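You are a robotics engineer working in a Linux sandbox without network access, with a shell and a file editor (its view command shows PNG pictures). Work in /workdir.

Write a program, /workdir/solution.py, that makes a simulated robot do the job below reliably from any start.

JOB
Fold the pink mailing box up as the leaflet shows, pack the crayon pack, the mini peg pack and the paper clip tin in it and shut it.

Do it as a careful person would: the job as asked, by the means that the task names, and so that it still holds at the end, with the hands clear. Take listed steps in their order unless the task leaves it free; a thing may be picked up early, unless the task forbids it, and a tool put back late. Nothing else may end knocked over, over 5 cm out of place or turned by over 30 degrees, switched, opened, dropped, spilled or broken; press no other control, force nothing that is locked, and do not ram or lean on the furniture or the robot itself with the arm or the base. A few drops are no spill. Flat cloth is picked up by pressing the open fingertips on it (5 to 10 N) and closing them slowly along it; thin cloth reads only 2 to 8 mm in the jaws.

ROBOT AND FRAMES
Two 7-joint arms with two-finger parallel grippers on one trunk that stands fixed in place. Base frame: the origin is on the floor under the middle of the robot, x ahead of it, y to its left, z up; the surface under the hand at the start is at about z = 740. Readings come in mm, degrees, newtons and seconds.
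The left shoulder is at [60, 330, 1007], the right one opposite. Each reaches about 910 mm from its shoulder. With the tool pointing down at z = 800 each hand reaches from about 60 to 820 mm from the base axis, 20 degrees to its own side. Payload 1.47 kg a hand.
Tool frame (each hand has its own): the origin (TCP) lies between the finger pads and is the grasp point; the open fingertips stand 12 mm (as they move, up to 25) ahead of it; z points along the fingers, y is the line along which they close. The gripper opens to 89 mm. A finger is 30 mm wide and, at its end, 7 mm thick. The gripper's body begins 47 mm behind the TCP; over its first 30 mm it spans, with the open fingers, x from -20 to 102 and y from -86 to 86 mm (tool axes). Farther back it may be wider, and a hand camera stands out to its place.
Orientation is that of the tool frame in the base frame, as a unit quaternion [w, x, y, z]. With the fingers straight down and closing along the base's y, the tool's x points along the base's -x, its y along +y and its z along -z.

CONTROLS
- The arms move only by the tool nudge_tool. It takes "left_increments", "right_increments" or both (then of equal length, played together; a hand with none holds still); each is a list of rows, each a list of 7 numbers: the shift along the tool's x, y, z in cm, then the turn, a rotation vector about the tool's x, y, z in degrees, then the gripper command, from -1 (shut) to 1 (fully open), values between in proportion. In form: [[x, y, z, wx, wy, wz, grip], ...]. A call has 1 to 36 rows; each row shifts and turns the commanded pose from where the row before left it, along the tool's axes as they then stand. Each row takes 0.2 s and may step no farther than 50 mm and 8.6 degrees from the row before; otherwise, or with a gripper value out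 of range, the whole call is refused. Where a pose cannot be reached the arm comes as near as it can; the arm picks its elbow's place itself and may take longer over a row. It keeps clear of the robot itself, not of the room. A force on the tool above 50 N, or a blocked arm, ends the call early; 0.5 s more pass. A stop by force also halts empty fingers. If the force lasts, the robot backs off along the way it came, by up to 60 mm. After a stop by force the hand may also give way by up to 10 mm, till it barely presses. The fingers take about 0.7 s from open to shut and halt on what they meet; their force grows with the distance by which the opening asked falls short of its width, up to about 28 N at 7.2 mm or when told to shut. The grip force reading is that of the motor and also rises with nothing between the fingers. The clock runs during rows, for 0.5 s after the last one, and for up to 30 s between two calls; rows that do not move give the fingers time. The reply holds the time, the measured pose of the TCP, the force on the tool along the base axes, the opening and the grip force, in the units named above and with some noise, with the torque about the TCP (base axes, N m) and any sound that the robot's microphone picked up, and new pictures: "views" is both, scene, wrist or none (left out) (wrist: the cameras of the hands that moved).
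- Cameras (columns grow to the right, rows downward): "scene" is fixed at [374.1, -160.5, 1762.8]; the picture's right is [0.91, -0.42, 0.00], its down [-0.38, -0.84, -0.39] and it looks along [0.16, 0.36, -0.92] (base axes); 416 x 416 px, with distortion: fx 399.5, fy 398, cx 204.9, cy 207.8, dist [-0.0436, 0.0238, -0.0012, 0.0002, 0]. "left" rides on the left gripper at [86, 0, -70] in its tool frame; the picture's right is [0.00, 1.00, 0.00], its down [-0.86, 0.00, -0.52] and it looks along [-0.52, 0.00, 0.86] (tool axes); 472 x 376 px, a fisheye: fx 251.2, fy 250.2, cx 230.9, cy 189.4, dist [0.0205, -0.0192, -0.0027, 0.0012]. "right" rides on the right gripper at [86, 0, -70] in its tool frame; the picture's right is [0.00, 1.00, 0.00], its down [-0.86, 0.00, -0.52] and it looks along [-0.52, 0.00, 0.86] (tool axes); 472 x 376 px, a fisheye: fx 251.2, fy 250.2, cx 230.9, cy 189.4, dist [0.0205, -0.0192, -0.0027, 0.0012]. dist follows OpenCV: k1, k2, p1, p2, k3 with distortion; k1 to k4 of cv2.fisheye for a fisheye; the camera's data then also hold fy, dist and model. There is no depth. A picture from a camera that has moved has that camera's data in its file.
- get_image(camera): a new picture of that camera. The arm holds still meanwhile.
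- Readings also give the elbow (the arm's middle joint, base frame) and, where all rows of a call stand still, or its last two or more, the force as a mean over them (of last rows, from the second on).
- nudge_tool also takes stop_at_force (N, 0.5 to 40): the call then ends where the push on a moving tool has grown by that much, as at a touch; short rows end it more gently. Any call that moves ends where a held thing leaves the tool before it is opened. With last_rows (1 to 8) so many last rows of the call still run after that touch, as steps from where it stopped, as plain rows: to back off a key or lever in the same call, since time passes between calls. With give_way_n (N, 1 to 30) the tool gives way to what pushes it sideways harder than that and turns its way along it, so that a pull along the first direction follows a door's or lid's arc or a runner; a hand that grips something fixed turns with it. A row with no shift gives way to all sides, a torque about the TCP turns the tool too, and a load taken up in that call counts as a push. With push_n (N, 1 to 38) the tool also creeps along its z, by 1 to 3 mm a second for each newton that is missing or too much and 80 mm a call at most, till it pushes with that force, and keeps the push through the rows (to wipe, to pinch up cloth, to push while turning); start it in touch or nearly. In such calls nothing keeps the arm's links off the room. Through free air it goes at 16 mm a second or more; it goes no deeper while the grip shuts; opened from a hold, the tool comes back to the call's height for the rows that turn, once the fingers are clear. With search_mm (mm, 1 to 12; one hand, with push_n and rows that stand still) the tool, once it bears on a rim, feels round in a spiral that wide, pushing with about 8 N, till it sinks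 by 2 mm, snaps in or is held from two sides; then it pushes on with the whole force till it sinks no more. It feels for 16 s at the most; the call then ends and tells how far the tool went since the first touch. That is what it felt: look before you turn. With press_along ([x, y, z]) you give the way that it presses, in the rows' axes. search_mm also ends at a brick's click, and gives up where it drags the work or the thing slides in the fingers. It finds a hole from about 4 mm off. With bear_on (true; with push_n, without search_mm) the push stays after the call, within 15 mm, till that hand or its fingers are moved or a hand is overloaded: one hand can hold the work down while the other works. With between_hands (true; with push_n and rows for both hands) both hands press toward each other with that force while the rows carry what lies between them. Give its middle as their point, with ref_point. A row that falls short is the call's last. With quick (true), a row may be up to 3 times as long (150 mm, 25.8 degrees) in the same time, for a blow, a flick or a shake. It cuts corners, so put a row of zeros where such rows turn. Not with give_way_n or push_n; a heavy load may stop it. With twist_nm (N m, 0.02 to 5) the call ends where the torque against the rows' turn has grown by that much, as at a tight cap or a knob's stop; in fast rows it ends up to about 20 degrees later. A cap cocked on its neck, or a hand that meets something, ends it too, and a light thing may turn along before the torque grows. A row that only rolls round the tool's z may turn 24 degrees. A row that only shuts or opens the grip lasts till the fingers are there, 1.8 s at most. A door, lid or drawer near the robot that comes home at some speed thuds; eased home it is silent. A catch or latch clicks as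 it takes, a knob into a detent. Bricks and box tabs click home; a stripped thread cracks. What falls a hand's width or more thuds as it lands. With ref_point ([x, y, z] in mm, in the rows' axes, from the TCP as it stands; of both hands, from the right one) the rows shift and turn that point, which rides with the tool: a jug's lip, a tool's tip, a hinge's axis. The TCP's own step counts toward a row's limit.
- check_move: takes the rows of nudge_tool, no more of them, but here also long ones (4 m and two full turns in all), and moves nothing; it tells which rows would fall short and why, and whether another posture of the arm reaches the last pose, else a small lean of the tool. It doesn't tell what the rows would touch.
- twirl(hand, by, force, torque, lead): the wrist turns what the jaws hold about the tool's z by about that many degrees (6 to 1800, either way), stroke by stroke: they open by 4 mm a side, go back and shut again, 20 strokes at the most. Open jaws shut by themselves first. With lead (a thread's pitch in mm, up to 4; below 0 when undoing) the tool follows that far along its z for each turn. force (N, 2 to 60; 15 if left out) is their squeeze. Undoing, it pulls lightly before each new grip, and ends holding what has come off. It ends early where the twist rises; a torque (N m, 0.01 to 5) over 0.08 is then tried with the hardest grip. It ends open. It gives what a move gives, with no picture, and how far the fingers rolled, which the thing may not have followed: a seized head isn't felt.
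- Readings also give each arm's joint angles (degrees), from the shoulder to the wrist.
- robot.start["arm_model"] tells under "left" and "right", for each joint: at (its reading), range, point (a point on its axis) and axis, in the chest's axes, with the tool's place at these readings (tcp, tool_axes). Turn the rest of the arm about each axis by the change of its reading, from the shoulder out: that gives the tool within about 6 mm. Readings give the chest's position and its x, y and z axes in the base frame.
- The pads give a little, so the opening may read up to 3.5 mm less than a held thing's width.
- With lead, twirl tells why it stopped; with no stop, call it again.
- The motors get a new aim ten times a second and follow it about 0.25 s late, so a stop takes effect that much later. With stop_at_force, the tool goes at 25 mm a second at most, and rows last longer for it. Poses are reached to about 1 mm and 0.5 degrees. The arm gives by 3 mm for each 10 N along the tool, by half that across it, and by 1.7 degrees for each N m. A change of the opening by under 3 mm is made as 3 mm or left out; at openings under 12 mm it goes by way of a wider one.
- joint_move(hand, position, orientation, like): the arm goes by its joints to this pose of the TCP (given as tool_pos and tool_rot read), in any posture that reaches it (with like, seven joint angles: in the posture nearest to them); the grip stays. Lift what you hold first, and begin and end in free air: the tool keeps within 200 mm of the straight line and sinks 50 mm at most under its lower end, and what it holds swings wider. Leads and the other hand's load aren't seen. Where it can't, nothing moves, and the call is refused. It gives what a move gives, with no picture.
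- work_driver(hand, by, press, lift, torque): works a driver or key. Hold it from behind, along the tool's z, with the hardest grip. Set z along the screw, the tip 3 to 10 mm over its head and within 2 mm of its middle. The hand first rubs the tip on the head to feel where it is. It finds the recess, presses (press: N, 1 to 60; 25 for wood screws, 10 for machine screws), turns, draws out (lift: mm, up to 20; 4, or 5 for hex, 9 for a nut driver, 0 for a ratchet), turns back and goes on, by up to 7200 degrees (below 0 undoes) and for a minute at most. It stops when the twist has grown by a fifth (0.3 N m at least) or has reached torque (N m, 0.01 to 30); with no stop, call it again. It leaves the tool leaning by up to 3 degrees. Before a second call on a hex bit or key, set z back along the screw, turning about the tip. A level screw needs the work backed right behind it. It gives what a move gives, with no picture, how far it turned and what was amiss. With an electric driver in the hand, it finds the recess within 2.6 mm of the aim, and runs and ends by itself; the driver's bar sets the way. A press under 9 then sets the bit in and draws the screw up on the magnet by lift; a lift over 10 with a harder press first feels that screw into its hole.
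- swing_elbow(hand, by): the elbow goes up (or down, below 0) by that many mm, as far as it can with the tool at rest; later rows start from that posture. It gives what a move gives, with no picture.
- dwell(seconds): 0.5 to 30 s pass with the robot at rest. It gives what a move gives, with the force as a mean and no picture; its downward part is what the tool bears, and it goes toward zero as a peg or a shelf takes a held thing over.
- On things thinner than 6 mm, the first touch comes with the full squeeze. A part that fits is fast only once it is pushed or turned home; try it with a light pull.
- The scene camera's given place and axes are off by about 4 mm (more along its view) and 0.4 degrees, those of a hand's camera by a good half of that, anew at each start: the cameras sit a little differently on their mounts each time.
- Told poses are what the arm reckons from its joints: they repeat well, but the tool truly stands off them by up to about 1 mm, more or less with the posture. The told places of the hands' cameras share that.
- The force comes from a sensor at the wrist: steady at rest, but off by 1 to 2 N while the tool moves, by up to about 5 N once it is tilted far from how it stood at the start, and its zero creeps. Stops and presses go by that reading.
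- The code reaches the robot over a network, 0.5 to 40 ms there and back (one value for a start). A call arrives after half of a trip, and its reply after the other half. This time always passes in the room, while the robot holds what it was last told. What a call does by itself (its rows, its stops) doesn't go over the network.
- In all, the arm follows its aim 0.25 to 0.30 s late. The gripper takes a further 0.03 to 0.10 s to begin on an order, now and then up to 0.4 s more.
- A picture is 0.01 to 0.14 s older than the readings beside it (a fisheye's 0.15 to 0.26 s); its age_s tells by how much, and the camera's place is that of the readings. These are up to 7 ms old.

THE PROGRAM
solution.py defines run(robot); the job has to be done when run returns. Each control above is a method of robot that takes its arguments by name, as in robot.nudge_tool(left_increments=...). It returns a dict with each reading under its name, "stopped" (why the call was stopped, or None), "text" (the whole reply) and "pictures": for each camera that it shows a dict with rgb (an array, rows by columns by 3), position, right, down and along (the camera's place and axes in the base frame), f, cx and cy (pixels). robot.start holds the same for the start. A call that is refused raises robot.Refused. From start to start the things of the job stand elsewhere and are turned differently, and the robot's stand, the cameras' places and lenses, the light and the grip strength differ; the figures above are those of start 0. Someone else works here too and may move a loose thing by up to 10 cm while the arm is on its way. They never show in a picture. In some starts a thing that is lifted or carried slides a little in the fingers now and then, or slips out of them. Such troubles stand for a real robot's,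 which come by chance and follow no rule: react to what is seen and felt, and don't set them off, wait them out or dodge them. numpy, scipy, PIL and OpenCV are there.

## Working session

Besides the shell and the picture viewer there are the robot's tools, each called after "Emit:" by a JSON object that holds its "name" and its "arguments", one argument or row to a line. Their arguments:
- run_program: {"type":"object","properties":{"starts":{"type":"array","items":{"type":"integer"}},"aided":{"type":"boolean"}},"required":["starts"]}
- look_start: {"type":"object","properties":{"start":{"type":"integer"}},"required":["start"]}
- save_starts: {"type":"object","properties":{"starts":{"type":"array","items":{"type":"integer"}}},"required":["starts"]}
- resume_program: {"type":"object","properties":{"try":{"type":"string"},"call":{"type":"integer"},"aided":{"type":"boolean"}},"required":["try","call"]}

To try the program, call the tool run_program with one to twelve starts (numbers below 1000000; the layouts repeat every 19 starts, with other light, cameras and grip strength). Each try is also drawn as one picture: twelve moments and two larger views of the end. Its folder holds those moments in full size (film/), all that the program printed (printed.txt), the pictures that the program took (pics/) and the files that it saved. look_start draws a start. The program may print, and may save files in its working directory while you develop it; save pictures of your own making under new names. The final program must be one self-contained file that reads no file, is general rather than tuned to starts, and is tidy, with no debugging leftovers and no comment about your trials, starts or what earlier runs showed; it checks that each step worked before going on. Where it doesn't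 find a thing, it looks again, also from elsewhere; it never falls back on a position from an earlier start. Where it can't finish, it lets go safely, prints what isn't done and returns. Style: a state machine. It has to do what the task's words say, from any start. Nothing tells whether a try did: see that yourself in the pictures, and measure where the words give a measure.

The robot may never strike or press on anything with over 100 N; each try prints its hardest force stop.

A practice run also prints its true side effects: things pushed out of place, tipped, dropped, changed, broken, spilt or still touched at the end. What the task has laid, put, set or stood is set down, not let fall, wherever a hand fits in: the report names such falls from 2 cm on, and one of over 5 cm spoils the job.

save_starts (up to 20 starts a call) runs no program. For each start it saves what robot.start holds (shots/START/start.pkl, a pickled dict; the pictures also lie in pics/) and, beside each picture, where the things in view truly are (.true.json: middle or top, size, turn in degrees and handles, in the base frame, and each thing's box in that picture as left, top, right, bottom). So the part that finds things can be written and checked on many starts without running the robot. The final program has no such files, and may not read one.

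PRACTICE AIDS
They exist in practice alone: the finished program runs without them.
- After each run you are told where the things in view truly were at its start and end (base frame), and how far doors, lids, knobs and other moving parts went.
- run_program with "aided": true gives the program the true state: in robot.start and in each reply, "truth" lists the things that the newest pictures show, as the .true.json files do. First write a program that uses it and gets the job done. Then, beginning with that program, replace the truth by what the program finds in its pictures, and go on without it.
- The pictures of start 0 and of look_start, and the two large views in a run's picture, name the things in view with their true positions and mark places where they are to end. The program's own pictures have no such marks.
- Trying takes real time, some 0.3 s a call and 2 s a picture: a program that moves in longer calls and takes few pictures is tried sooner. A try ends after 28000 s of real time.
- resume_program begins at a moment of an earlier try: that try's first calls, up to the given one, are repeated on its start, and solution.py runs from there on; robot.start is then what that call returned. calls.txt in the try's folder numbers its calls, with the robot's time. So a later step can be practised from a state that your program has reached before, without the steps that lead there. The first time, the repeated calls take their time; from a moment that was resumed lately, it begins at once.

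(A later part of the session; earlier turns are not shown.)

View /workdir/v/t120.png

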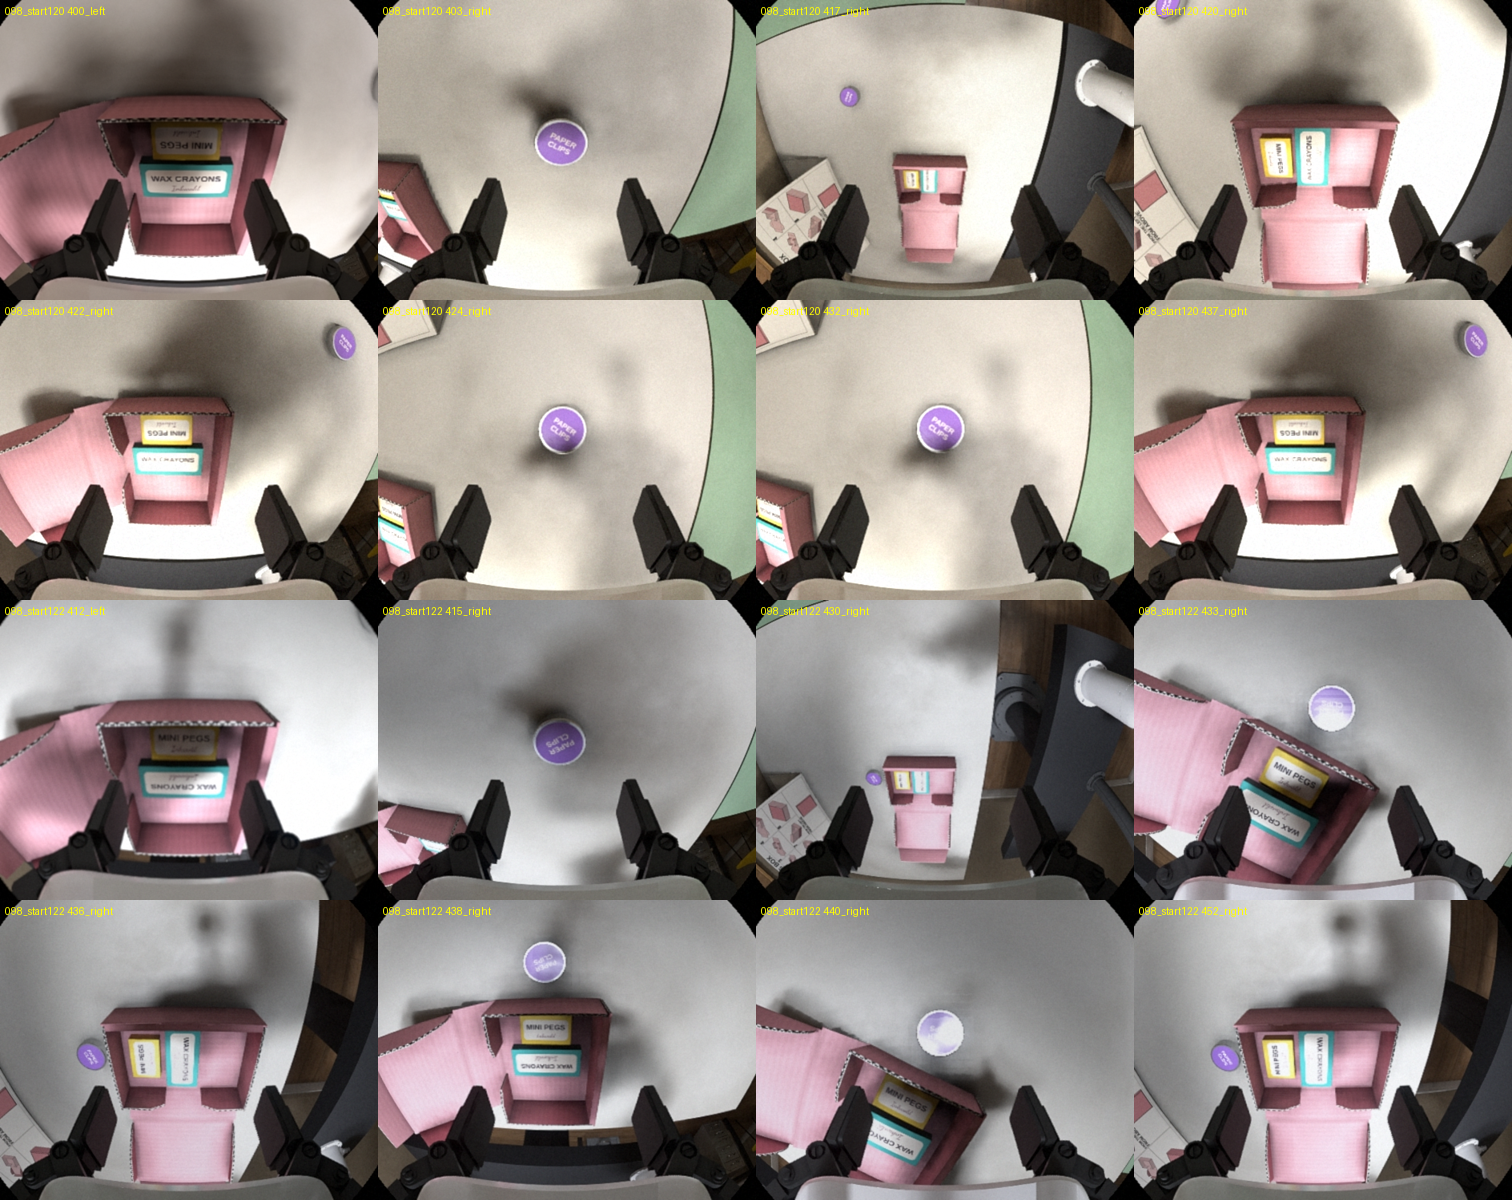

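Emit:
{"name": "run_program", "arguments": {
  "starts": [148,149,150,151,152,153,154,155,156]
}}

```text
start 148: the program ran to its end; ended at 848 s after 397 calls; force stops 0; side effects: none; picture: runs/099_start148/film.png
truly, at the start (base frame, mm): pink mailing box middle [594.0, 40.0, 741.0], turned 84.0 degrees; crayon pack middle [647.0, -191.0, 748.0], turned 109.0 degrees; pink mailing box inside top [592.0, 41.0, 743.0], turned 84.0 degrees; mini peg pack middle [557.0, 456.0, 748.0], turned -173.0 degrees; paper clip tin middle [742.0, -158.0, 748.0], turned -10.0 degrees; pink mailing box right lid wing middle [422.0, 162.0, 741.0], turned to 0.0 degrees (shut 90.0, open 0.0); pink mailing box right back ear middle [514.0, 163.0, 741.0], turned to 0.0 degrees (shut 90.0, open 0.0); pink mailing box lid middle [414.0, 60.0, 741.0], turned to -0.0 degrees (shut 90.0, open 0.0); pink mailing box right side middle [606.0, 153.0, 741.0], turned to -0.0 degrees (shut 90.0, open 0.0); pink mailing box lid flap middle [331.0, 69.0, 741.0], turned to 0.0 degrees (shut 90.0, open 0.0); pink mailing box back wall middle [501.0, 51.0, 741.0], turned to -0.0 degrees (shut 90.0, open 0.0); pink mailing box right front ear middle [698.0, 143.0, 741.0], turned to -0.0 degrees (shut 90.0, open 0.0); pink mailing box left lid wing middle [400.0, -40.0, 741.0], turned to 0.0 degrees (shut 90.0, open 0.0); pink mailing box left back ear middle [490.0, -62.0, 741.0], turned to 0.0 degrees (shut 90.0, open 0.0); pink mailing box front wall middle [687.0, 30.0, 741.0], turned to -0.0 degrees (shut 90.0, open 0.0); pink mailing box left side middle [582.0, -72.0, 741.0], turned to -0.0 degrees (shut 90.0, open 0.0)
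truly, at the end (base frame, mm): pink mailing box middle [480.0, -42.0, 741.0], turned 0.0 degrees; pink mailing box wall top middle [480.0, -106.0, 794.0], turned to 91.3 degrees (shut 90.0, open 0.0); pink mailing box front wall middle [480.0, -109.0, 768.0], turned to 89.5 degrees (shut 90.0, open 0.0); pink mailing box inner wall middle [480.0, -102.0, 768.0], turned to 87.9 degrees (shut 90.0, open 0.0); pink mailing box lid flap middle [480.0, -98.0, 773.0], turned to 87.5 degrees (shut 90.0, open 0.0); pink mailing box right front ear middle [537.0, -105.0, 768.0], turned to 89.6 degrees (shut 90.0, open 0.0); pink mailing box lid middle [480.0, -35.0, 795.0], turned to 92.2 degrees (shut 90.0, open 0.0); pink mailing box left lid wing middle [399.0, -39.0, 775.0], turned to 93.1 degrees (shut 90.0, open 0.0); pink mailing box left side middle [393.0, -43.0, 768.0], turned to 90.1 degrees (shut 90.0, open 0.0); pink mailing box back wall middle [479.0, 25.0, 768.0], turned to 87.6 degrees (shut 90.0, open 0.0); pink mailing box right lid wing middle [560.0, -38.0, 775.0], turned to 94.0 degrees (shut 90.0, open 0.0); pink mailing box right side middle [566.0, -42.0, 768.0], turned to 89.9 degrees (shut 90.0, open 0.0); pink mailing box right back ear middle [536.0, 22.0, 768.0], turned to 89.5 degrees (shut 90.0, open 0.0)
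truly, parts that move: pink mailing box right lid wing turns from 90 (shut) to 0 (open) degrees: 0 at the start, 0 to 162 on the way, 94 at the end; pink mailing box right back ear turns from 90 (shut) to 0 (open) degrees: 0 at the start, -3.4 to 157 on the way, 89.5 at the end; pink mailing box lid turns from 90 (shut) to 0 (open) degrees: -0 at the start, -0.1 to 92.2 on the way, 92.2 at the end; pink mailing box right side turns from 90 (shut) to 0 (open) degrees: -0 at the start, -0 to 136.2 on the way, 89.9 at the end; pink mailing box lid flap turns from 90 (shut) to 0 (open) degrees: 0 at the start, 0 to 102.3 on the way, 87.5 at the end; pink mailing box back wall turns from 90 (shut) to 0 (open) degrees: -0 at the start, -1.1 to 90.5 on the way, 87.6 at the end; pink mailing box right front ear turns from 90 (shut) to 0 (open) degrees: -0 at the start, -3.4 to 148.1 on the way, 89.6 at the end; pink mailing box left lid wing turns from 90 (shut) to 0 (open) degrees: 0 at the start, 0 to 159.7 on the way, 93.1 at the end
The box is folded, packed and shut.

start 149: the program ran to its end; ended at 1040 s after 475 calls; force stops 0; side effects: none; picture: runs/099_start149/film.png
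truly, at the start (base frame, mm): pink mailing box middle [497.0, 69.0, 741.0], turned 37.0 degrees; crayon pack middle [590.0, -201.0, 748.0], turned 91.0 degrees; pink mailing box inside top [496.0, 71.0, 743.0], turned 37.0 degrees; mini peg pack middle [682.0, 274.0, 748.0], turned -118.0 degrees; paper clip tin middle [675.0, -126.0, 748.0], turned -38.0 degrees; pink mailing box back wall middle [442.0, 144.0, 741.0], turned to -0.0 degrees (shut 90.0, open 0.0); pink mailing box lid middle [389.0, 215.0, 741.0], turned to -0.0 degrees (shut 90.0, open 0.0); pink mailing box left front ear middle [461.0, -72.0, 741.0], turned to -0.0 degrees (shut 90.0, open 0.0); pink mailing box right back ear middle [533.0, 211.0, 741.0], turned to 0.0 degrees (shut 90.0, open 0.0); pink mailing box right lid wing middle [469.0, 278.0, 741.0], turned to 0.0 degrees (shut 90.0, open 0.0); pink mailing box left lid wing middle [306.0, 157.0, 741.0], turned to 0.0 degrees (shut 90.0, open 0.0); pink mailing box left back ear middle [351.0, 76.0, 741.0], turned to 0.0 degrees (shut 90.0, open 0.0); pink mailing box lid flap middle [339.0, 282.0, 741.0], turned to 0.0 degrees (shut 90.0, open 0.0); pink mailing box right side middle [588.0, 137.0, 741.0], turned to -0.0 degrees (shut 90.0, open 0.0); pink mailing box left side middle [406.0, 2.0, 741.0], turned to -0.0 degrees (shut 90.0, open 0.0); pink mailing box inner wall middle [588.0, -53.0, 741.0], turned to -0.0 degrees (shut 90.0, open 0.0)
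truly, at the end (base frame, mm): pink mailing box middle [480.0, -43.0, 741.0], turned -1.0 degrees; pink mailing box wall top middle [479.0, -107.0, 794.0], turned to 90.9 degrees (shut 90.0, open 0.0); pink mailing box front wall middle [479.0, -110.0, 768.0], turned to 89.5 degrees (shut 90.0, open 0.0); pink mailing box inner wall middle [479.0, -103.0, 768.0], turned to 88.6 degrees (shut 90.0, open 0.0); pink mailing box lid flap middle [479.0, -98.0, 771.0], turned to 86.4 degrees (shut 90.0, open 0.0); pink mailing box right front ear middle [537.0, -107.0, 768.0], turned to 89.6 degrees (shut 90.0, open 0.0); pink mailing box lid middle [480.0, -36.0, 794.0], turned to 93.0 degrees (shut 90.0, open 0.0); pink mailing box left side middle [394.0, -42.0, 768.0], turned to 90.6 degrees (shut 90.0, open 0.0); pink mailing box back wall middle [481.0, 25.0, 768.0], turned to 87.7 degrees (shut 90.0, open 0.0); pink mailing box right lid wing middle [561.0, -40.0, 774.0], turned to 93.3 degrees (shut 90.0, open 0.0); pink mailing box right side middle [567.0, -44.0, 768.0], turned to 89.5 degrees (shut 90.0, open 0.0); pink mailing box right back ear middle [539.0, 19.0, 768.0], turned to 89.5 degrees (shut 90.0, open 0.0)
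truly, parts that move: pink mailing box back wall turns from 90 (shut) to 0 (open) degrees: -0 at the start, -1.2 to 90.5 on the way, 87.7 at the end; pink mailing box lid turns from 90 (shut) to 0 (open) degrees: -0 at the start, -0.1 to 93 on the way, 93 at the end; pink mailing box left front ear turns from 90 (shut) to 0 (open) degrees: -0 at the start, -3.6 to 145.8 on the way, 89.6 at the end; pink mailing box right back ear turns from 90 (shut) to 0 (open) degrees: 0 at the start, -3.1 to 157.3 on the way, 89.5 at the end; pink mailing box right lid wing turns from 90 (shut) to 0 (open) degrees: 0 at the start, 0 to 160.4 on the way, 93.3 at the end; pink mailing box left lid wing turns from 90 (shut) to 0 (open) degrees: 0 at the start, 0 to 156.4 on the way, 91.1 at the end; pink mailing box left back ear turns from 90 (shut) to 0 (open) degrees: 0 at the start, -3.6 to 157.4 on the way, 89.5 at the end; pink mailing box lid flap turns from 90 (shut) to 0 (open) degrees: 0 at the start, 0 to 96.9 on the way, 86.4 at the end
Could not pack the things: stopped in row 16 (left hand): the held thing left the tool; the commanded pose is now the measured one.
Could not pack the things: the paper clip tin is not in the fingers.
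The box is folded, packed and shut.

start 150: the program ran to its end; ended at 852 s after 405 calls; force stops 0; side effects: none; picture: runs/099_start150/film.png
truly, at the start (base frame, mm): pink mailing box middle [595.0, 8.0, 741.0], turned 4.0 degrees; crayon pack middle [551.0, -288.0, 748.0], turned -48.0 degrees; pink mailing box inside top [595.0, 10.0, 743.0], turned 4.0 degrees; mini peg pack middle [603.0, 374.0, 748.0], turned -173.0 degrees; paper clip tin middle [866.0, -221.0, 748.0], turned 48.0 degrees; pink mailing box left front ear middle [489.0, -92.0, 741.0], turned to -0.0 degrees (shut 90.0, open 0.0); pink mailing box left lid wing middle [481.0, 185.0, 741.0], turned to 0.0 degrees (shut 90.0, open 0.0); pink mailing box left side middle [482.0, 0.0, 741.0], turned to -0.0 degrees (shut 90.0, open 0.0); pink mailing box inner wall middle [606.0, -144.0, 741.0], turned to -0.0 degrees (shut 90.0, open 0.0); pink mailing box left back ear middle [476.0, 93.0, 741.0], turned to 0.0 degrees (shut 90.0, open 0.0); pink mailing box wall top middle [604.0, -115.0, 741.0], turned to -0.0 degrees (shut 90.0, open 0.0); pink mailing box front wall middle [602.0, -85.0, 741.0], turned to -0.0 degrees (shut 90.0, open 0.0); pink mailing box lid middle [582.0, 189.0, 741.0], turned to -0.0 degrees (shut 90.0, open 0.0); pink mailing box back wall middle [589.0, 101.0, 741.0], turned to -0.0 degrees (shut 90.0, open 0.0); pink mailing box lid flap middle [577.0, 272.0, 741.0], turned to 0.0 degrees (shut 90.0, open 0.0); pink mailing box right front ear middle [714.0, -76.0, 741.0], turned to -0.0 degrees (shut 90.0, open 0.0)
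truly, at the end (base frame, mm): pink mailing box middle [478.0, -44.0, 741.0], turned -2.0 degrees; pink mailing box wall top middle [476.0, -107.0, 794.0], turned to 91.3 degrees (shut 90.0, open 0.0); pink mailing box front wall middle [476.0, -110.0, 768.0], turned to 89.5 degrees (shut 90.0, open 0.0); pink mailing box inner wall middle [476.0, -103.0, 768.0], turned to 88.1 degrees (shut 90.0, open 0.0); pink mailing box lid flap middle [476.0, -99.0, 770.0], turned to 85.9 degrees (shut 90.0, open 0.0); pink mailing box right front ear middle [533.0, -109.0, 768.0], turned to 89.6 degrees (shut 90.0, open 0.0); pink mailing box lid middle [478.0, -37.0, 793.0], turned to 93.6 degrees (shut 90.0, open 0.0); pink mailing box left side middle [391.0, -41.0, 768.0], turned to 90.0 degrees (shut 90.0, open 0.0); pink mailing box back wall middle [480.0, 24.0, 768.0], turned to 87.7 degrees (shut 90.0, open 0.0); pink mailing box right lid wing middle [559.0, -42.0, 773.0], turned to 93.8 degrees (shut 90.0, open 0.0); pink mailing box right side middle [564.0, -46.0, 768.0], turned to 90.6 degrees (shut 90.0, open 0.0); pink mailing box right back ear middle [537.0, 18.0, 768.0], turned to 89.5 degrees (shut 90.0, open 0.0)
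truly, parts that move: pink mailing box left front ear turns from 90 (shut) to 0 (open) degrees: -0 at the start, -1.2 to 146.4 on the way, 89.6 at the end; pink mailing box left lid wing turns from 90 (shut) to 0 (open) degrees: 0 at the start, 0 to 159.1 on the way, 92.3 at the end; pink mailing box left side turns from 90 (shut) to 0 (open) degrees: -0 at the start, -0 to 134.9 on the way, 90 at the end; pink mailing box inner wall turns from 90 (shut) to 0 (open) degrees: -0 at the start, -0 to 140.7 on the way, 88.1 at the end; pink mailing box left back ear turns from 90 (shut) to 0 (open) degrees: 0 at the start, -1.1 to 157.5 on the way, 89.5 at the end; pink mailing box wall top turns from 90 (shut) to 0 (open) degrees: -0 at the start, -0.7 to 94.8 on the way, 91.3 at the end; pink mailing box front wall turns from 90 (shut) to 0 (open) degrees: -0 at the start, -0.1 to 90.9 on the way, 89.5 at the end; pink mailing box lid turns from 90 (shut) to 0 (open) degrees: -0 at the start, -0.4 to 93.6 on the way, 93.6 at the end
The box is folded, packed and shut.

start 151: the program ran to its end; ended at 862 s after 405 calls; force stops 0; side effects: none; picture: runs/099_start151/film.png
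truly, at the start (base frame, mm): pink mailing box middle [606.0, 52.0, 741.0], turned 12.0 degrees; crayon pack middle [566.0, -215.0, 748.0], turned -56.0 degrees; pink mailing box inside top [606.0, 54.0, 743.0], turned 12.0 degrees; mini peg pack middle [466.0, 426.0, 748.0], turned -162.0 degrees; paper clip tin middle [442.0, -239.0, 748.0], turned -152.0 degrees; pink mailing box left lid wing middle [468.0, 211.0, 741.0], turned to 0.0 degrees (shut 90.0, open 0.0); pink mailing box left back ear middle [476.0, 119.0, 741.0], turned to 0.0 degrees (shut 90.0, open 0.0); pink mailing box left front ear middle [515.0, -62.0, 741.0], turned to -0.0 degrees (shut 90.0, open 0.0); pink mailing box lid middle [569.0, 229.0, 741.0], turned to -0.0 degrees (shut 90.0, open 0.0); pink mailing box left side middle [495.0, 28.0, 741.0], turned to -0.0 degrees (shut 90.0, open 0.0); pink mailing box back wall middle [587.0, 143.0, 741.0], turned to -0.0 degrees (shut 90.0, open 0.0); pink mailing box lid flap middle [551.0, 311.0, 741.0], turned to 0.0 degrees (shut 90.0, open 0.0); pink mailing box inner wall middle [638.0, -97.0, 741.0], turned to -0.0 degrees (shut 90.0, open 0.0); pink mailing box wall top middle [632.0, -69.0, 741.0], turned to -0.0 degrees (shut 90.0, open 0.0); pink mailing box front wall middle [626.0, -39.0, 741.0], turned to -0.0 degrees (shut 90.0, open 0.0); pink mailing box right lid wing middle [667.0, 253.0, 741.0], turned to 0.0 degrees (shut 90.0, open 0.0)
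truly, at the end (base frame, mm): pink mailing box middle [479.0, -44.0, 741.0], turned -2.0 degrees; pink mailing box wall top middle [477.0, -107.0, 795.0], turned to 87.3 degrees (shut 90.0, open 0.0); pink mailing box front wall middle [477.0, -111.0, 768.0], turned to 89.5 degrees (shut 90.0, open 0.0); pink mailing box inner wall middle [478.0, -103.0, 769.0], turned to 91.9 degrees (shut 90.0, open 0.0); pink mailing box lid flap middle [478.0, -99.0, 773.0], turned to 87.6 degrees (shut 90.0, open 0.0); pink mailing box right front ear middle [535.0, -109.0, 768.0], turned to 89.6 degrees (shut 90.0, open 0.0); pink mailing box lid middle [479.0, -37.0, 795.0], turned to 92.0 degrees (shut 90.0, open 0.0); pink mailing box left lid wing middle [398.0, -37.0, 775.0], turned to 92.1 degrees (shut 90.0, open 0.0); pink mailing box left side middle [392.0, -41.0, 768.0], turned to 89.3 degrees (shut 90.0, open 0.0); pink mailing box back wall middle [481.0, 24.0, 768.0], turned to 87.6 degrees (shut 90.0, open 0.0); pink mailing box right lid wing middle [560.0, -42.0, 775.0], turned to 92.3 degrees (shut 90.0, open 0.0); pink mailing box right side middle [566.0, -46.0, 768.0], turned to 89.3 degrees (shut 90.0, open 0.0); pink mailing box right back ear middle [538.0, 18.0, 768.0], turned to 89.5 degrees (shut 90.0, open 0.0)
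truly, parts that move: pink mailing box left lid wing turns from 90 (shut) to 0 (open) degrees: 0 at the start, 0 to 158.2 on the way, 92.1 at the end; pink mailing box left back ear turns from 90 (shut) to 0 (open) degrees: 0 at the start, -3 to 159.4 on the way, 89.5 at the end; pink mailing box left front ear turns from 90 (shut) to 0 (open) degrees: -0 at the start, -3 to 148.1 on the way, 89.6 at the end; pink mailing box lid turns from 90 (shut) to 0 (open) degrees: -0 at the start, -0.2 to 92 on the way, 92 at the end; pink mailing box left side turns from 90 (shut) to 0 (open) degrees: -0 at the start, -0 to 136 on the way, 89.3 at the end; pink mailing box back wall turns from 90 (shut) to 0 (open) degrees: -0 at the start, -1 to 90.5 on the way, 87.6 at the end; pink mailing box lid flap turns from 90 (shut) to 0 (open) degrees: 0 at the start, 0 to 101.9 on the way, 87.6 at the end; pink mailing box inner wall turns from 90 (shut) to 0 (open) degrees: -0 at the start, -0 to 139 on the way, 91.9 at the end
The box is folded, packed and shut.

start 152: the program ran to its end; ended at 858 s after 405 calls; force stops 0; side effects: none; picture: runs/099_start152/film.png
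truly, at the start (base frame, mm): pink mailing box middle [472.0, 255.0, 741.0], turned 63.0 degrees; crayon pack middle [613.0, -31.0, 748.0], turned -136.0 degrees; pink mailing box inside top [471.0, 256.0, 743.0], turned 63.0 degrees; mini peg pack middle [613.0, 440.0, 748.0], turned -38.0 degrees; paper clip tin middle [534.0, -143.0, 748.0], turned -92.0 degrees; pink mailing box right back ear middle [440.0, 398.0, 741.0], turned to 0.0 degrees (shut 90.0, open 0.0); pink mailing box right side middle [523.0, 356.0, 741.0], turned to -0.0 degrees (shut 90.0, open 0.0); pink mailing box right lid wing middle [353.0, 429.0, 741.0], turned to 0.0 degrees (shut 90.0, open 0.0); pink mailing box back wall middle [389.0, 297.0, 741.0], turned to -0.0 degrees (shut 90.0, open 0.0); pink mailing box right front ear middle [606.0, 315.0, 741.0], turned to -0.0 degrees (shut 90.0, open 0.0); pink mailing box lid middle [310.0, 337.0, 741.0], turned to -0.0 degrees (shut 90.0, open 0.0); pink mailing box left front ear middle [504.0, 113.0, 741.0], turned to -0.0 degrees (shut 90.0, open 0.0); pink mailing box left side middle [421.0, 154.0, 741.0], turned to -0.0 degrees (shut 90.0, open 0.0); pink mailing box lid flap middle [236.0, 374.0, 741.0], turned to 0.0 degrees (shut 90.0, open 0.0); pink mailing box front wall middle [555.0, 213.0, 741.0], turned to -0.0 degrees (shut 90.0, open 0.0); pink mailing box wall top middle [582.0, 200.0, 741.0], turned to -0.0 degrees (shut 90.0, open 0.0)
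truly, at the end (base frame, mm): pink mailing box middle [480.0, -42.0, 741.0], turned -1.0 degrees; pink mailing box wall top middle [479.0, -106.0, 794.0], turned to 91.3 degrees (shut 90.0, open 0.0); pink mailing box front wall middle [479.0, -109.0, 768.0], turned to 89.5 degrees (shut 90.0, open 0.0); pink mailing box lid flap middle [479.0, -97.0, 775.0], turned to 88.5 degrees (shut 90.0, open 0.0); pink mailing box inner wall middle [479.0, -102.0, 768.0], turned to 87.9 degrees (shut 90.0, open 0.0); pink mailing box right front ear middle [536.0, -106.0, 768.0], turned to 89.6 degrees (shut 90.0, open 0.0); pink mailing box lid middle [480.0, -35.0, 796.0], turned to 91.1 degrees (shut 90.0, open 0.0); pink mailing box left lid wing middle [398.0, -38.0, 776.0], turned to 90.6 degrees (shut 90.0, open 0.0); pink mailing box left side middle [393.0, -41.0, 768.0], turned to 89.4 degrees (shut 90.0, open 0.0); pink mailing box back wall middle [480.0, 26.0, 768.0], turned to 87.5 degrees (shut 90.0, open 0.0); pink mailing box right lid wing middle [560.0, -39.0, 776.0], turned to 94.5 degrees (shut 90.0, open 0.0); pink mailing box right side middle [566.0, -43.0, 768.0], turned to 90.4 degrees (shut 90.0, open 0.0); pink mailing box right back ear middle [537.0, 21.0, 768.0], turned to 89.5 degrees (shut 90.0, open 0.0)
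truly, parts that move: pink mailing box right back ear turns from 90 (shut) to 0 (open) degrees: 0 at the start, -2.2 to 156.8 on the way, 89.5 at the end; pink mailing box right side turns from 90 (shut) to 0 (open) degrees: -0 at the start, -0 to 135.5 on the way, 90.4 at the end; pink mailing box right lid wing turns from 90 (shut) to 0 (open) degrees: 0 at the start, 0 to 162.8 on the way, 94.5 at the end; pink mailing box back wall turns from 90 (shut) to 0 (open) degrees: -0 at the start, -1.4 to 90.5 on the way, 87.5 at the end; pink mailing box right front ear turns from 90 (shut) to 0 (open) degrees: -0 at the start, -2.2 to 149.5 on the way, 89.6 at the end; pink mailing box lid turns from 90 (shut) to 0 (open) degrees: -0 at the start, -0.3 to 91.1 on the way, 91.1 at the end; pink mailing box left front ear turns from 90 (shut) to 0 (open) degrees: -0 at the start, -2.5 to 147.4 on the way, 89.6 at the end; pink mailing box left side turns from 90 (shut) to 0 (open) degrees: -0 at the start, -0 to 135.7 on the way, 89.4 at the end
The box is folded, packed and shut.

start 153: the program ran to its end; ended at 1036 s after 475 calls; force stops 0; side effects: none; picture: runs/099_start153/film.png
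truly, at the start (base frame, mm): pink mailing box middle [503.0, 45.0, 741.0], turned 84.0 degrees; crayon pack middle [651.0, -227.0, 748.0], turned 111.0 degrees; pink mailing box inside top [501.0, 45.0, 743.0], turned 84.0 degrees; mini peg pack middle [633.0, 335.0, 748.0], turned -12.0 degrees; paper clip tin middle [834.0, -315.0, 748.0], turned -79.0 degrees; pink mailing box right back ear middle [423.0, 167.0, 741.0], turned to 0.0 degrees (shut 90.0, open 0.0); pink mailing box right side middle [515.0, 157.0, 741.0], turned to -0.0 degrees (shut 90.0, open 0.0); pink mailing box back wall middle [410.0, 55.0, 741.0], turned to -0.0 degrees (shut 90.0, open 0.0); pink mailing box right lid wing middle [331.0, 166.0, 741.0], turned to 0.0 degrees (shut 90.0, open 0.0); pink mailing box left back ear middle [399.0, -58.0, 741.0], turned to 0.0 degrees (shut 90.0, open 0.0); pink mailing box left side middle [491.0, -68.0, 741.0], turned to -0.0 degrees (shut 90.0, open 0.0); pink mailing box lid middle [323.0, 64.0, 741.0], turned to -0.0 degrees (shut 90.0, open 0.0); pink mailing box right front ear middle [607.0, 147.0, 741.0], turned to -0.0 degrees (shut 90.0, open 0.0); pink mailing box left front ear middle [583.0, -77.0, 741.0], turned to -0.0 degrees (shut 90.0, open 0.0); pink mailing box left lid wing middle [309.0, -36.0, 741.0], turned to 0.0 degrees (shut 90.0, open 0.0); pink mailing box front wall middle [596.0, 35.0, 741.0], turned to -0.0 degrees (shut 90.0, open 0.0)
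truly, at the end (base frame, mm): pink mailing box middle [480.0, -42.0, 741.0], turned -2.0 degrees; pink mailing box wall top middle [478.0, -106.0, 795.0], turned to 89.7 degrees (shut 90.0, open 0.0); pink mailing box front wall middle [478.0, -109.0, 768.0], turned to 89.5 degrees (shut 90.0, open 0.0); pink mailing box inner wall middle [478.0, -102.0, 768.0], turned to 89.6 degrees (shut 90.0, open 0.0); pink mailing box lid flap middle [478.0, -97.0, 774.0], turned to 88.0 degrees (shut 90.0, open 0.0); pink mailing box right front ear middle [535.0, -107.0, 768.0], turned to 89.6 degrees (shut 90.0, open 0.0); pink mailing box lid middle [480.0, -35.0, 795.0], turned to 91.6 degrees (shut 90.0, open 0.0); pink mailing box left lid wing middle [399.0, -36.0, 776.0], turned to 92.6 degrees (shut 90.0, open 0.0); pink mailing box left side middle [393.0, -40.0, 768.0], turned to 89.3 degrees (shut 90.0, open 0.0); pink mailing box back wall middle [482.0, 26.0, 768.0], turned to 87.6 degrees (shut 90.0, open 0.0); pink mailing box right lid wing middle [561.0, -41.0, 776.0], turned to 91.7 degrees (shut 90.0, open 0.0); pink mailing box right side middle [567.0, -45.0, 768.0], turned to 89.4 degrees (shut 90.0, open 0.0); pink mailing box right back ear middle [539.0, 20.0, 768.0], turned to 89.4 degrees (shut 90.0, open 0.0)
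truly, parts that move: pink mailing box right back ear turns from 90 (shut) to 0 (open) degrees: 0 at the start, -2.7 to 169.8 on the way, 89.4 at the end; pink mailing box right side turns from 90 (shut) to 0 (open) degrees: -0 at the start, -0 to 135.8 on the way, 89.4 at the end; pink mailing box back wall turns from 90 (shut) to 0 (open) degrees: -0 at the start, -1.4 to 90.7 on the way, 87.6 at the end; pink mailing box right lid wing turns from 90 (shut) to 0 (open) degrees: 0 at the start, 0 to 157.3 on the way, 91.7 at the end; pink mailing box left back ear turns from 90 (shut) to 0 (open) degrees: 0 at the start, -6.6 to 163 on the way, 89.4 at the end; pink mailing box left side turns from 90 (shut) to 0 (open) degrees: -0 at the start, -0 to 137.8 on the way, 89.3 at the end; pink mailing box lid turns from 90 (shut) to 0 (open) degrees: -0 at the start, -0.3 to 91.6 on the way, 91.6 at the end; pink mailing box right front ear turns from 90 (shut) to 0 (open) degrees: -0 at the start, -2.7 to 148.9 on the way, 89.6 at the end
Could not pack the things: stopped in row 7 (right hand): the held thing left the tool; the commanded pose is now the measured one.
Could not pack the things: stopped in row 9 (right hand): the held thing left the tool; the commanded pose is now the measured one.
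The box is folded, packed and shut.

start 154: the program ran to its end; ended at 1078 s after 510 calls; force stops 0; side effects: none; picture: runs/099_start154/film.png
truly, at the start (base frame, mm): pink mailing box middle [573.0, 132.0, 741.0], turned 7.0 degrees; crayon pack middle [728.0, -230.0, 748.0], turned -30.0 degrees; pink mailing box inside top [573.0, 134.0, 743.0], turned 7.0 degrees; mini peg pack middle [802.0, 112.0, 748.0], turned 176.0 degrees; paper clip tin middle [769.0, -43.0, 748.0], turned 158.0 degrees; pink mailing box lid middle [550.0, 312.0, 741.0], turned to -0.0 degrees (shut 90.0, open 0.0); pink mailing box lid flap middle [540.0, 395.0, 741.0], turned to 0.0 degrees (shut 90.0, open 0.0); pink mailing box right lid wing middle [651.0, 328.0, 741.0], turned to 0.0 degrees (shut 90.0, open 0.0); pink mailing box back wall middle [561.0, 225.0, 741.0], turned to -0.0 degrees (shut 90.0, open 0.0); pink mailing box left lid wing middle [449.0, 303.0, 741.0], turned to 0.0 degrees (shut 90.0, open 0.0); pink mailing box right back ear middle [674.0, 238.0, 741.0], turned to 0.0 degrees (shut 90.0, open 0.0); pink mailing box left back ear middle [449.0, 210.0, 741.0], turned to 0.0 degrees (shut 90.0, open 0.0); pink mailing box right side middle [685.0, 146.0, 741.0], turned to -0.0 degrees (shut 90.0, open 0.0); pink mailing box left side middle [461.0, 118.0, 741.0], turned to -0.0 degrees (shut 90.0, open 0.0); pink mailing box left front ear middle [472.0, 26.0, 741.0], turned to -0.0 degrees (shut 90.0, open 0.0); pink mailing box inner wall middle [592.0, -19.0, 741.0], turned to -0.0 degrees (shut 90.0, open 0.0)
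truly, at the end (base frame, mm): pink mailing box middle [476.0, -2.0, 742.0], turned 0.0 degrees; crayon pack middle [728.0, -230.0, 748.0], turned -30.0 degrees; pink mailing box inside top [476.0, -1.0, 743.0], turned 0.0 degrees; mini peg pack middle [802.0, 112.0, 748.0], turned 176.0 degrees; paper clip tin middle [769.0, -43.0, 748.0], turned 158.0 degrees; pink mailing box wall top middle [476.0, -66.0, 794.0], turned to 91.6 degrees (shut 90.0, open 0.0); pink mailing box right side middle [562.0, -2.0, 768.0], turned to 90.0 degrees (shut 90.0, open 0.0); pink mailing box inner wall middle [476.0, -62.0, 768.0], turned to 87.6 degrees (shut 90.0, open 0.0); pink mailing box front wall middle [476.0, -69.0, 768.0], turned to 89.5 degrees (shut 90.0, open 0.0); pink mailing box right back ear middle [533.0, 56.0, 768.0], turned to 99.8 degrees (shut 90.0, open 0.0); pink mailing box lid flap middle [475.0, 228.0, 830.0], turned to 31.8 degrees (shut 90.0, open 0.0); pink mailing box left side middle [389.0, -3.0, 768.0], turned to 90.0 degrees (shut 90.0, open 0.0); pink mailing box left back ear middle [418.0, 56.0, 768.0], turned to 99.6 degrees (shut 90.0, open 0.0); pink mailing box back wall middle [476.0, 91.0, 742.0], turned to -0.6 degrees (shut 90.0, open 0.0); pink mailing box right lid wing middle [556.0, 160.0, 794.0], turned to 93.6 degrees (shut 90.0, open 0.0); pink mailing box left lid wing middle [395.0, 160.0, 794.0], turned to 93.5 degrees (shut 90.0, open 0.0)
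truly, parts that move: pink mailing box lid turns from 90 (shut) to 0 (open) degrees: -0 at the start, -0.1 to 88.2 on the way, 41.8 at the end; pink mailing box lid flap turns from 90 (shut) to 0 (open) degrees: 0 at the start, 0 to 87.5 on the way, 31.8 at the end; pink mailing box right lid wing turns from 90 (shut) to 0 (open) degrees: 0 at the start, 0 to 159.9 on the way, 93.6 at the end; pink mailing box back wall turns from 90 (shut) to 0 (open) degrees: -0 at the start, -2.6 to 0.2 on the way, -0.6 at the end; pink mailing box left lid wing turns from 90 (shut) to 0 (open) degrees: 0 at the start, 0 to 159.3 on the way, 93.5 at the end; pink mailing box right back ear turns from 90 (shut) to 0 (open) degrees: 0 at the start, -2.2 to 169.5 on the way, 99.8 at the end; pink mailing box left back ear turns from 90 (shut) to 0 (open) degrees: 0 at the start, -4.8 to 169 on the way, 99.6 at the end; pink mailing box right side turns from 90 (shut) to 0 (open) degrees: -0 at the start, -0 to 135.5 on the way, 90 at the end
Could not raise the back wall: the back wall stands at 14 degrees.
Could not raise the back wall: the back wall stands at 22 degrees.
Could not raise the back wall: the back wall stands at 7 degrees.
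Could not raise the back wall: the back wall stands at 16 degrees.
Could not raise the back wall: the back wall stands at 15 degrees.
Could not raise the back wall: the back wall stands at 21 degrees.
Not done: raise the back wall, pack the things, shut the lid, take the hands away.

start 155: the program ran to its end; ended at 863 s after 408 calls; force stops 1, the hardest at 50 N; side effects: none; picture: runs/099_start155/film.png
truly, at the start (base frame, mm): pink mailing box middle [575.0, -143.0, 741.0], turned 92.0 degrees; crayon pack middle [505.0, -380.0, 748.0], turned -167.0 degrees; pink mailing box inside top [573.0, -143.0, 743.0], turned 92.0 degrees; mini peg pack middle [512.0, 80.0, 748.0], turned 168.0 degrees; paper clip tin middle [637.0, -360.0, 748.0], turned 62.0 degrees; pink mailing box right back ear middle [478.0, -33.0, 741.0], turned to 0.0 degrees (shut 90.0, open 0.0); pink mailing box right lid wing middle [387.0, -48.0, 741.0], turned to 0.0 degrees (shut 90.0, open 0.0); pink mailing box right side middle [571.0, -29.0, 741.0], turned to -0.0 degrees (shut 90.0, open 0.0); pink mailing box back wall middle [482.0, -146.0, 741.0], turned to -0.0 degrees (shut 90.0, open 0.0); pink mailing box lid middle [394.0, -149.0, 741.0], turned to -0.0 degrees (shut 90.0, open 0.0); pink mailing box left back ear middle [486.0, -259.0, 741.0], turned to 0.0 degrees (shut 90.0, open 0.0); pink mailing box right front ear middle [663.0, -26.0, 741.0], turned to -0.0 degrees (shut 90.0, open 0.0); pink mailing box left side middle [579.0, -256.0, 741.0], turned to -0.0 degrees (shut 90.0, open 0.0); pink mailing box left lid wing middle [394.0, -251.0, 741.0], turned to 0.0 degrees (shut 90.0, open 0.0); pink mailing box lid flap middle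 [310.0, -152.0, 741.0], turned to 0.0 degrees (shut 90.0, open 0.0); pink mailing box front wall middle [668.0, -139.0, 741.0], turned to -0.0 degrees (shut 90.0, open 0.0)
truly, at the end (base frame, mm): pink mailing box middle [479.0, -45.0, 741.0], turned 1.0 degrees; pink mailing box wall top middle [480.0, -109.0, 795.0], turned to 89.5 degrees (shut 90.0, open 0.0); pink mailing box front wall middle [481.0, -112.0, 768.0], turned to 89.5 degrees (shut 90.0, open 0.0); pink mailing box inner wall middle [480.0, -105.0, 768.0], turned to 89.8 degrees (shut 90.0, open 0.0); pink mailing box lid flap middle [480.0, -101.0, 771.0], turned to 86.8 degrees (shut 90.0, open 0.0); pink mailing box right front ear middle [538.0, -108.0, 768.0], turned to 89.6 degrees (shut 90.0, open 0.0); pink mailing box lid middle [479.0, -38.0, 794.0], turned to 92.9 degrees (shut 90.0, open 0.0); pink mailing box left side middle [393.0, -47.0, 768.0], turned to 90.9 degrees (shut 90.0, open 0.0); pink mailing box back wall middle [478.0, 22.0, 768.0], turned to 87.6 degrees (shut 90.0, open 0.0); pink mailing box right lid wing middle [560.0, -39.0, 774.0], turned to 92.6 degrees (shut 90.0, open 0.0); pink mailing box right side middle [566.0, -44.0, 768.0], turned to 89.4 degrees (shut 90.0, open 0.0); pink mailing box right back ear middle [535.0, 19.0, 768.0], turned to 89.5 degrees (shut 90.0, open 0.0)
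truly, parts that move: pink mailing box right back ear turns from 90 (shut) to 0 (open) degrees: 0 at the start, -2.3 to 156.9 on the way, 89.5 at the end; pink mailing box right lid wing turns from 90 (shut) to 0 (open) degrees: 0 at the start, 0 to 159.2 on the way, 92.6 at the end; pink mailing box right side turns from 90 (shut) to 0 (open) degrees: -0 at the start, -0 to 135.5 on the way, 89.4 at the end; pink mailing box back wall turns from 90 (shut) to 0 (open) degrees: -0 at the start, -1.4 to 90.5 on the way, 87.6 at the end; pink mailing box lid turns from 90 (shut) to 0 (open) degrees: -0 at the start, -0.3 to 92.9 on the way, 92.9 at the end; pink mailing box left back ear turns from 90 (shut) to 0 (open) degrees: 0 at the start, -3.2 to 156.8 on the way, 89.5 at the end; pink mailing box right front ear turns from 90 (shut) to 0 (open) degrees: -0 at the start, -2.3 to 148.4 on the way, 89.6 at the end; pink mailing box left side turns from 90 (shut) to 0 (open) degrees: -0 at the start, -0 to 136.1 on the way, 90.9 at the end
Could not fold the first side up: stopped in row 4 (right hand): the force on the tool passed its limit at 50 N (the readings are from after the stop); the commanded pose is now the measured one.
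The box is folded, packed and shut.

start 156: the program ran to its end; ended at 848 s after 401 calls; force stops 0; side effects: none; picture: runs/099_start156/film.png
truly, at the start (base frame, mm): pink mailing box middle [529.0, 113.0, 741.0], turned 58.0 degrees; crayon pack middle [619.0, -254.0, 748.0], turned -44.0 degrees; pink mailing box inside top [527.0, 113.0, 743.0], turned 58.0 degrees; mini peg pack middle [781.0, 268.0, 748.0], turned -28.0 degrees; paper clip tin middle [505.0, -256.0, 748.0], turned 32.0 degrees; pink mailing box back wall middle [449.0, 161.0, 741.0], turned to -0.0 degrees (shut 90.0, open 0.0); pink mailing box lid middle [374.0, 208.0, 741.0], turned to -0.0 degrees (shut 90.0, open 0.0); pink mailing box left back ear middle [391.0, 65.0, 741.0], turned to 0.0 degrees (shut 90.0, open 0.0); pink mailing box left lid wing middle [318.0, 123.0, 741.0], turned to 0.0 degrees (shut 90.0, open 0.0); pink mailing box right back ear middle [509.0, 257.0, 741.0], turned to 0.0 degrees (shut 90.0, open 0.0); pink mailing box right lid wing middle [425.0, 296.0, 741.0], turned to 0.0 degrees (shut 90.0, open 0.0); pink mailing box left side middle [469.0, 16.0, 741.0], turned to -0.0 degrees (shut 90.0, open 0.0); pink mailing box right side middle [588.0, 209.0, 741.0], turned to -0.0 degrees (shut 90.0, open 0.0); pink mailing box lid flap middle [303.0, 251.0, 741.0], turned to 0.0 degrees (shut 90.0, open 0.0); pink mailing box front wall middle [608.0, 64.0, 741.0], turned to -0.0 degrees (shut 90.0, open 0.0); pink mailing box left front ear middle [548.0, -32.0, 741.0], turned to -0.0 degrees (shut 90.0, open 0.0)
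truly, at the end (base frame, mm): pink mailing box middle [479.0, -43.0, 741.0], turned -1.0 degrees; pink mailing box wall top middle [479.0, -107.0, 794.0], turned to 91.0 degrees (shut 90.0, open 0.0); pink mailing box front wall middle [479.0, -110.0, 768.0], turned to 89.5 degrees (shut 90.0, open 0.0); pink mailing box lid flap middle [479.0, -98.0, 774.0], turned to 88.1 degrees (shut 90.0, open 0.0); pink mailing box inner wall middle [479.0, -103.0, 768.0], turned to 88.3 degrees (shut 90.0, open 0.0); pink mailing box right front ear middle [536.0, -107.0, 768.0], turned to 89.6 degrees (shut 90.0, open 0.0); pink mailing box lid middle [479.0, -36.0, 795.0], turned to 91.5 degrees (shut 90.0, open 0.0); pink mailing box left side middle [392.0, -42.0, 768.0], turned to 89.4 degrees (shut 90.0, open 0.0); pink mailing box back wall middle [480.0, 25.0, 768.0], turned to 87.5 degrees (shut 90.0, open 0.0); pink mailing box right lid wing middle [561.0, -40.0, 776.0], turned to 91.9 degrees (shut 90.0, open 0.0); pink mailing box right side middle [566.0, -44.0, 768.0], turned to 89.7 degrees (shut 90.0, open 0.0); pink mailing box right back ear middle [537.0, 20.0, 768.0], turned to 89.5 degrees (shut 90.0, open 0.0)
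truly, parts that move: pink mailing box back wall turns from 90 (shut) to 0 (open) degrees: -0 at the start, -1.3 to 90.5 on the way, 87.5 at the end; pink mailing box lid turns from 90 (shut) to 0 (open) degrees: -0 at the start, -0.2 to 91.5 on the way, 91.5 at the end; pink mailing box left back ear turns from 90 (shut) to 0 (open) degrees: 0 at the start, -4.3 to 156.7 on the way, 89.4 at the end; pink mailing box left lid wing turns from 90 (shut) to 0 (open) degrees: 0 at the start, 0 to 161 on the way, 93.7 at the end; pink mailing box right back ear turns from 90 (shut) to 0 (open) degrees: 0 at the start, -2 to 157.8 on the way, 89.5 at the end; pink mailing box right lid wing turns from 90 (shut) to 0 (open) degrees: 0 at the start, 0 to 157.9 on the way, 91.9 at the end; pink mailing box left side turns from 90 (shut) to 0 (open) degrees: -0 at the start, -0 to 136.7 on the way, 89.4 at the end; pink mailing box right side turns from 90 (shut) to 0 (open) degrees: -0 at the start, -0 to 135.4 on the way, 89.7 at the end
The box is folded, packed and shut.
```

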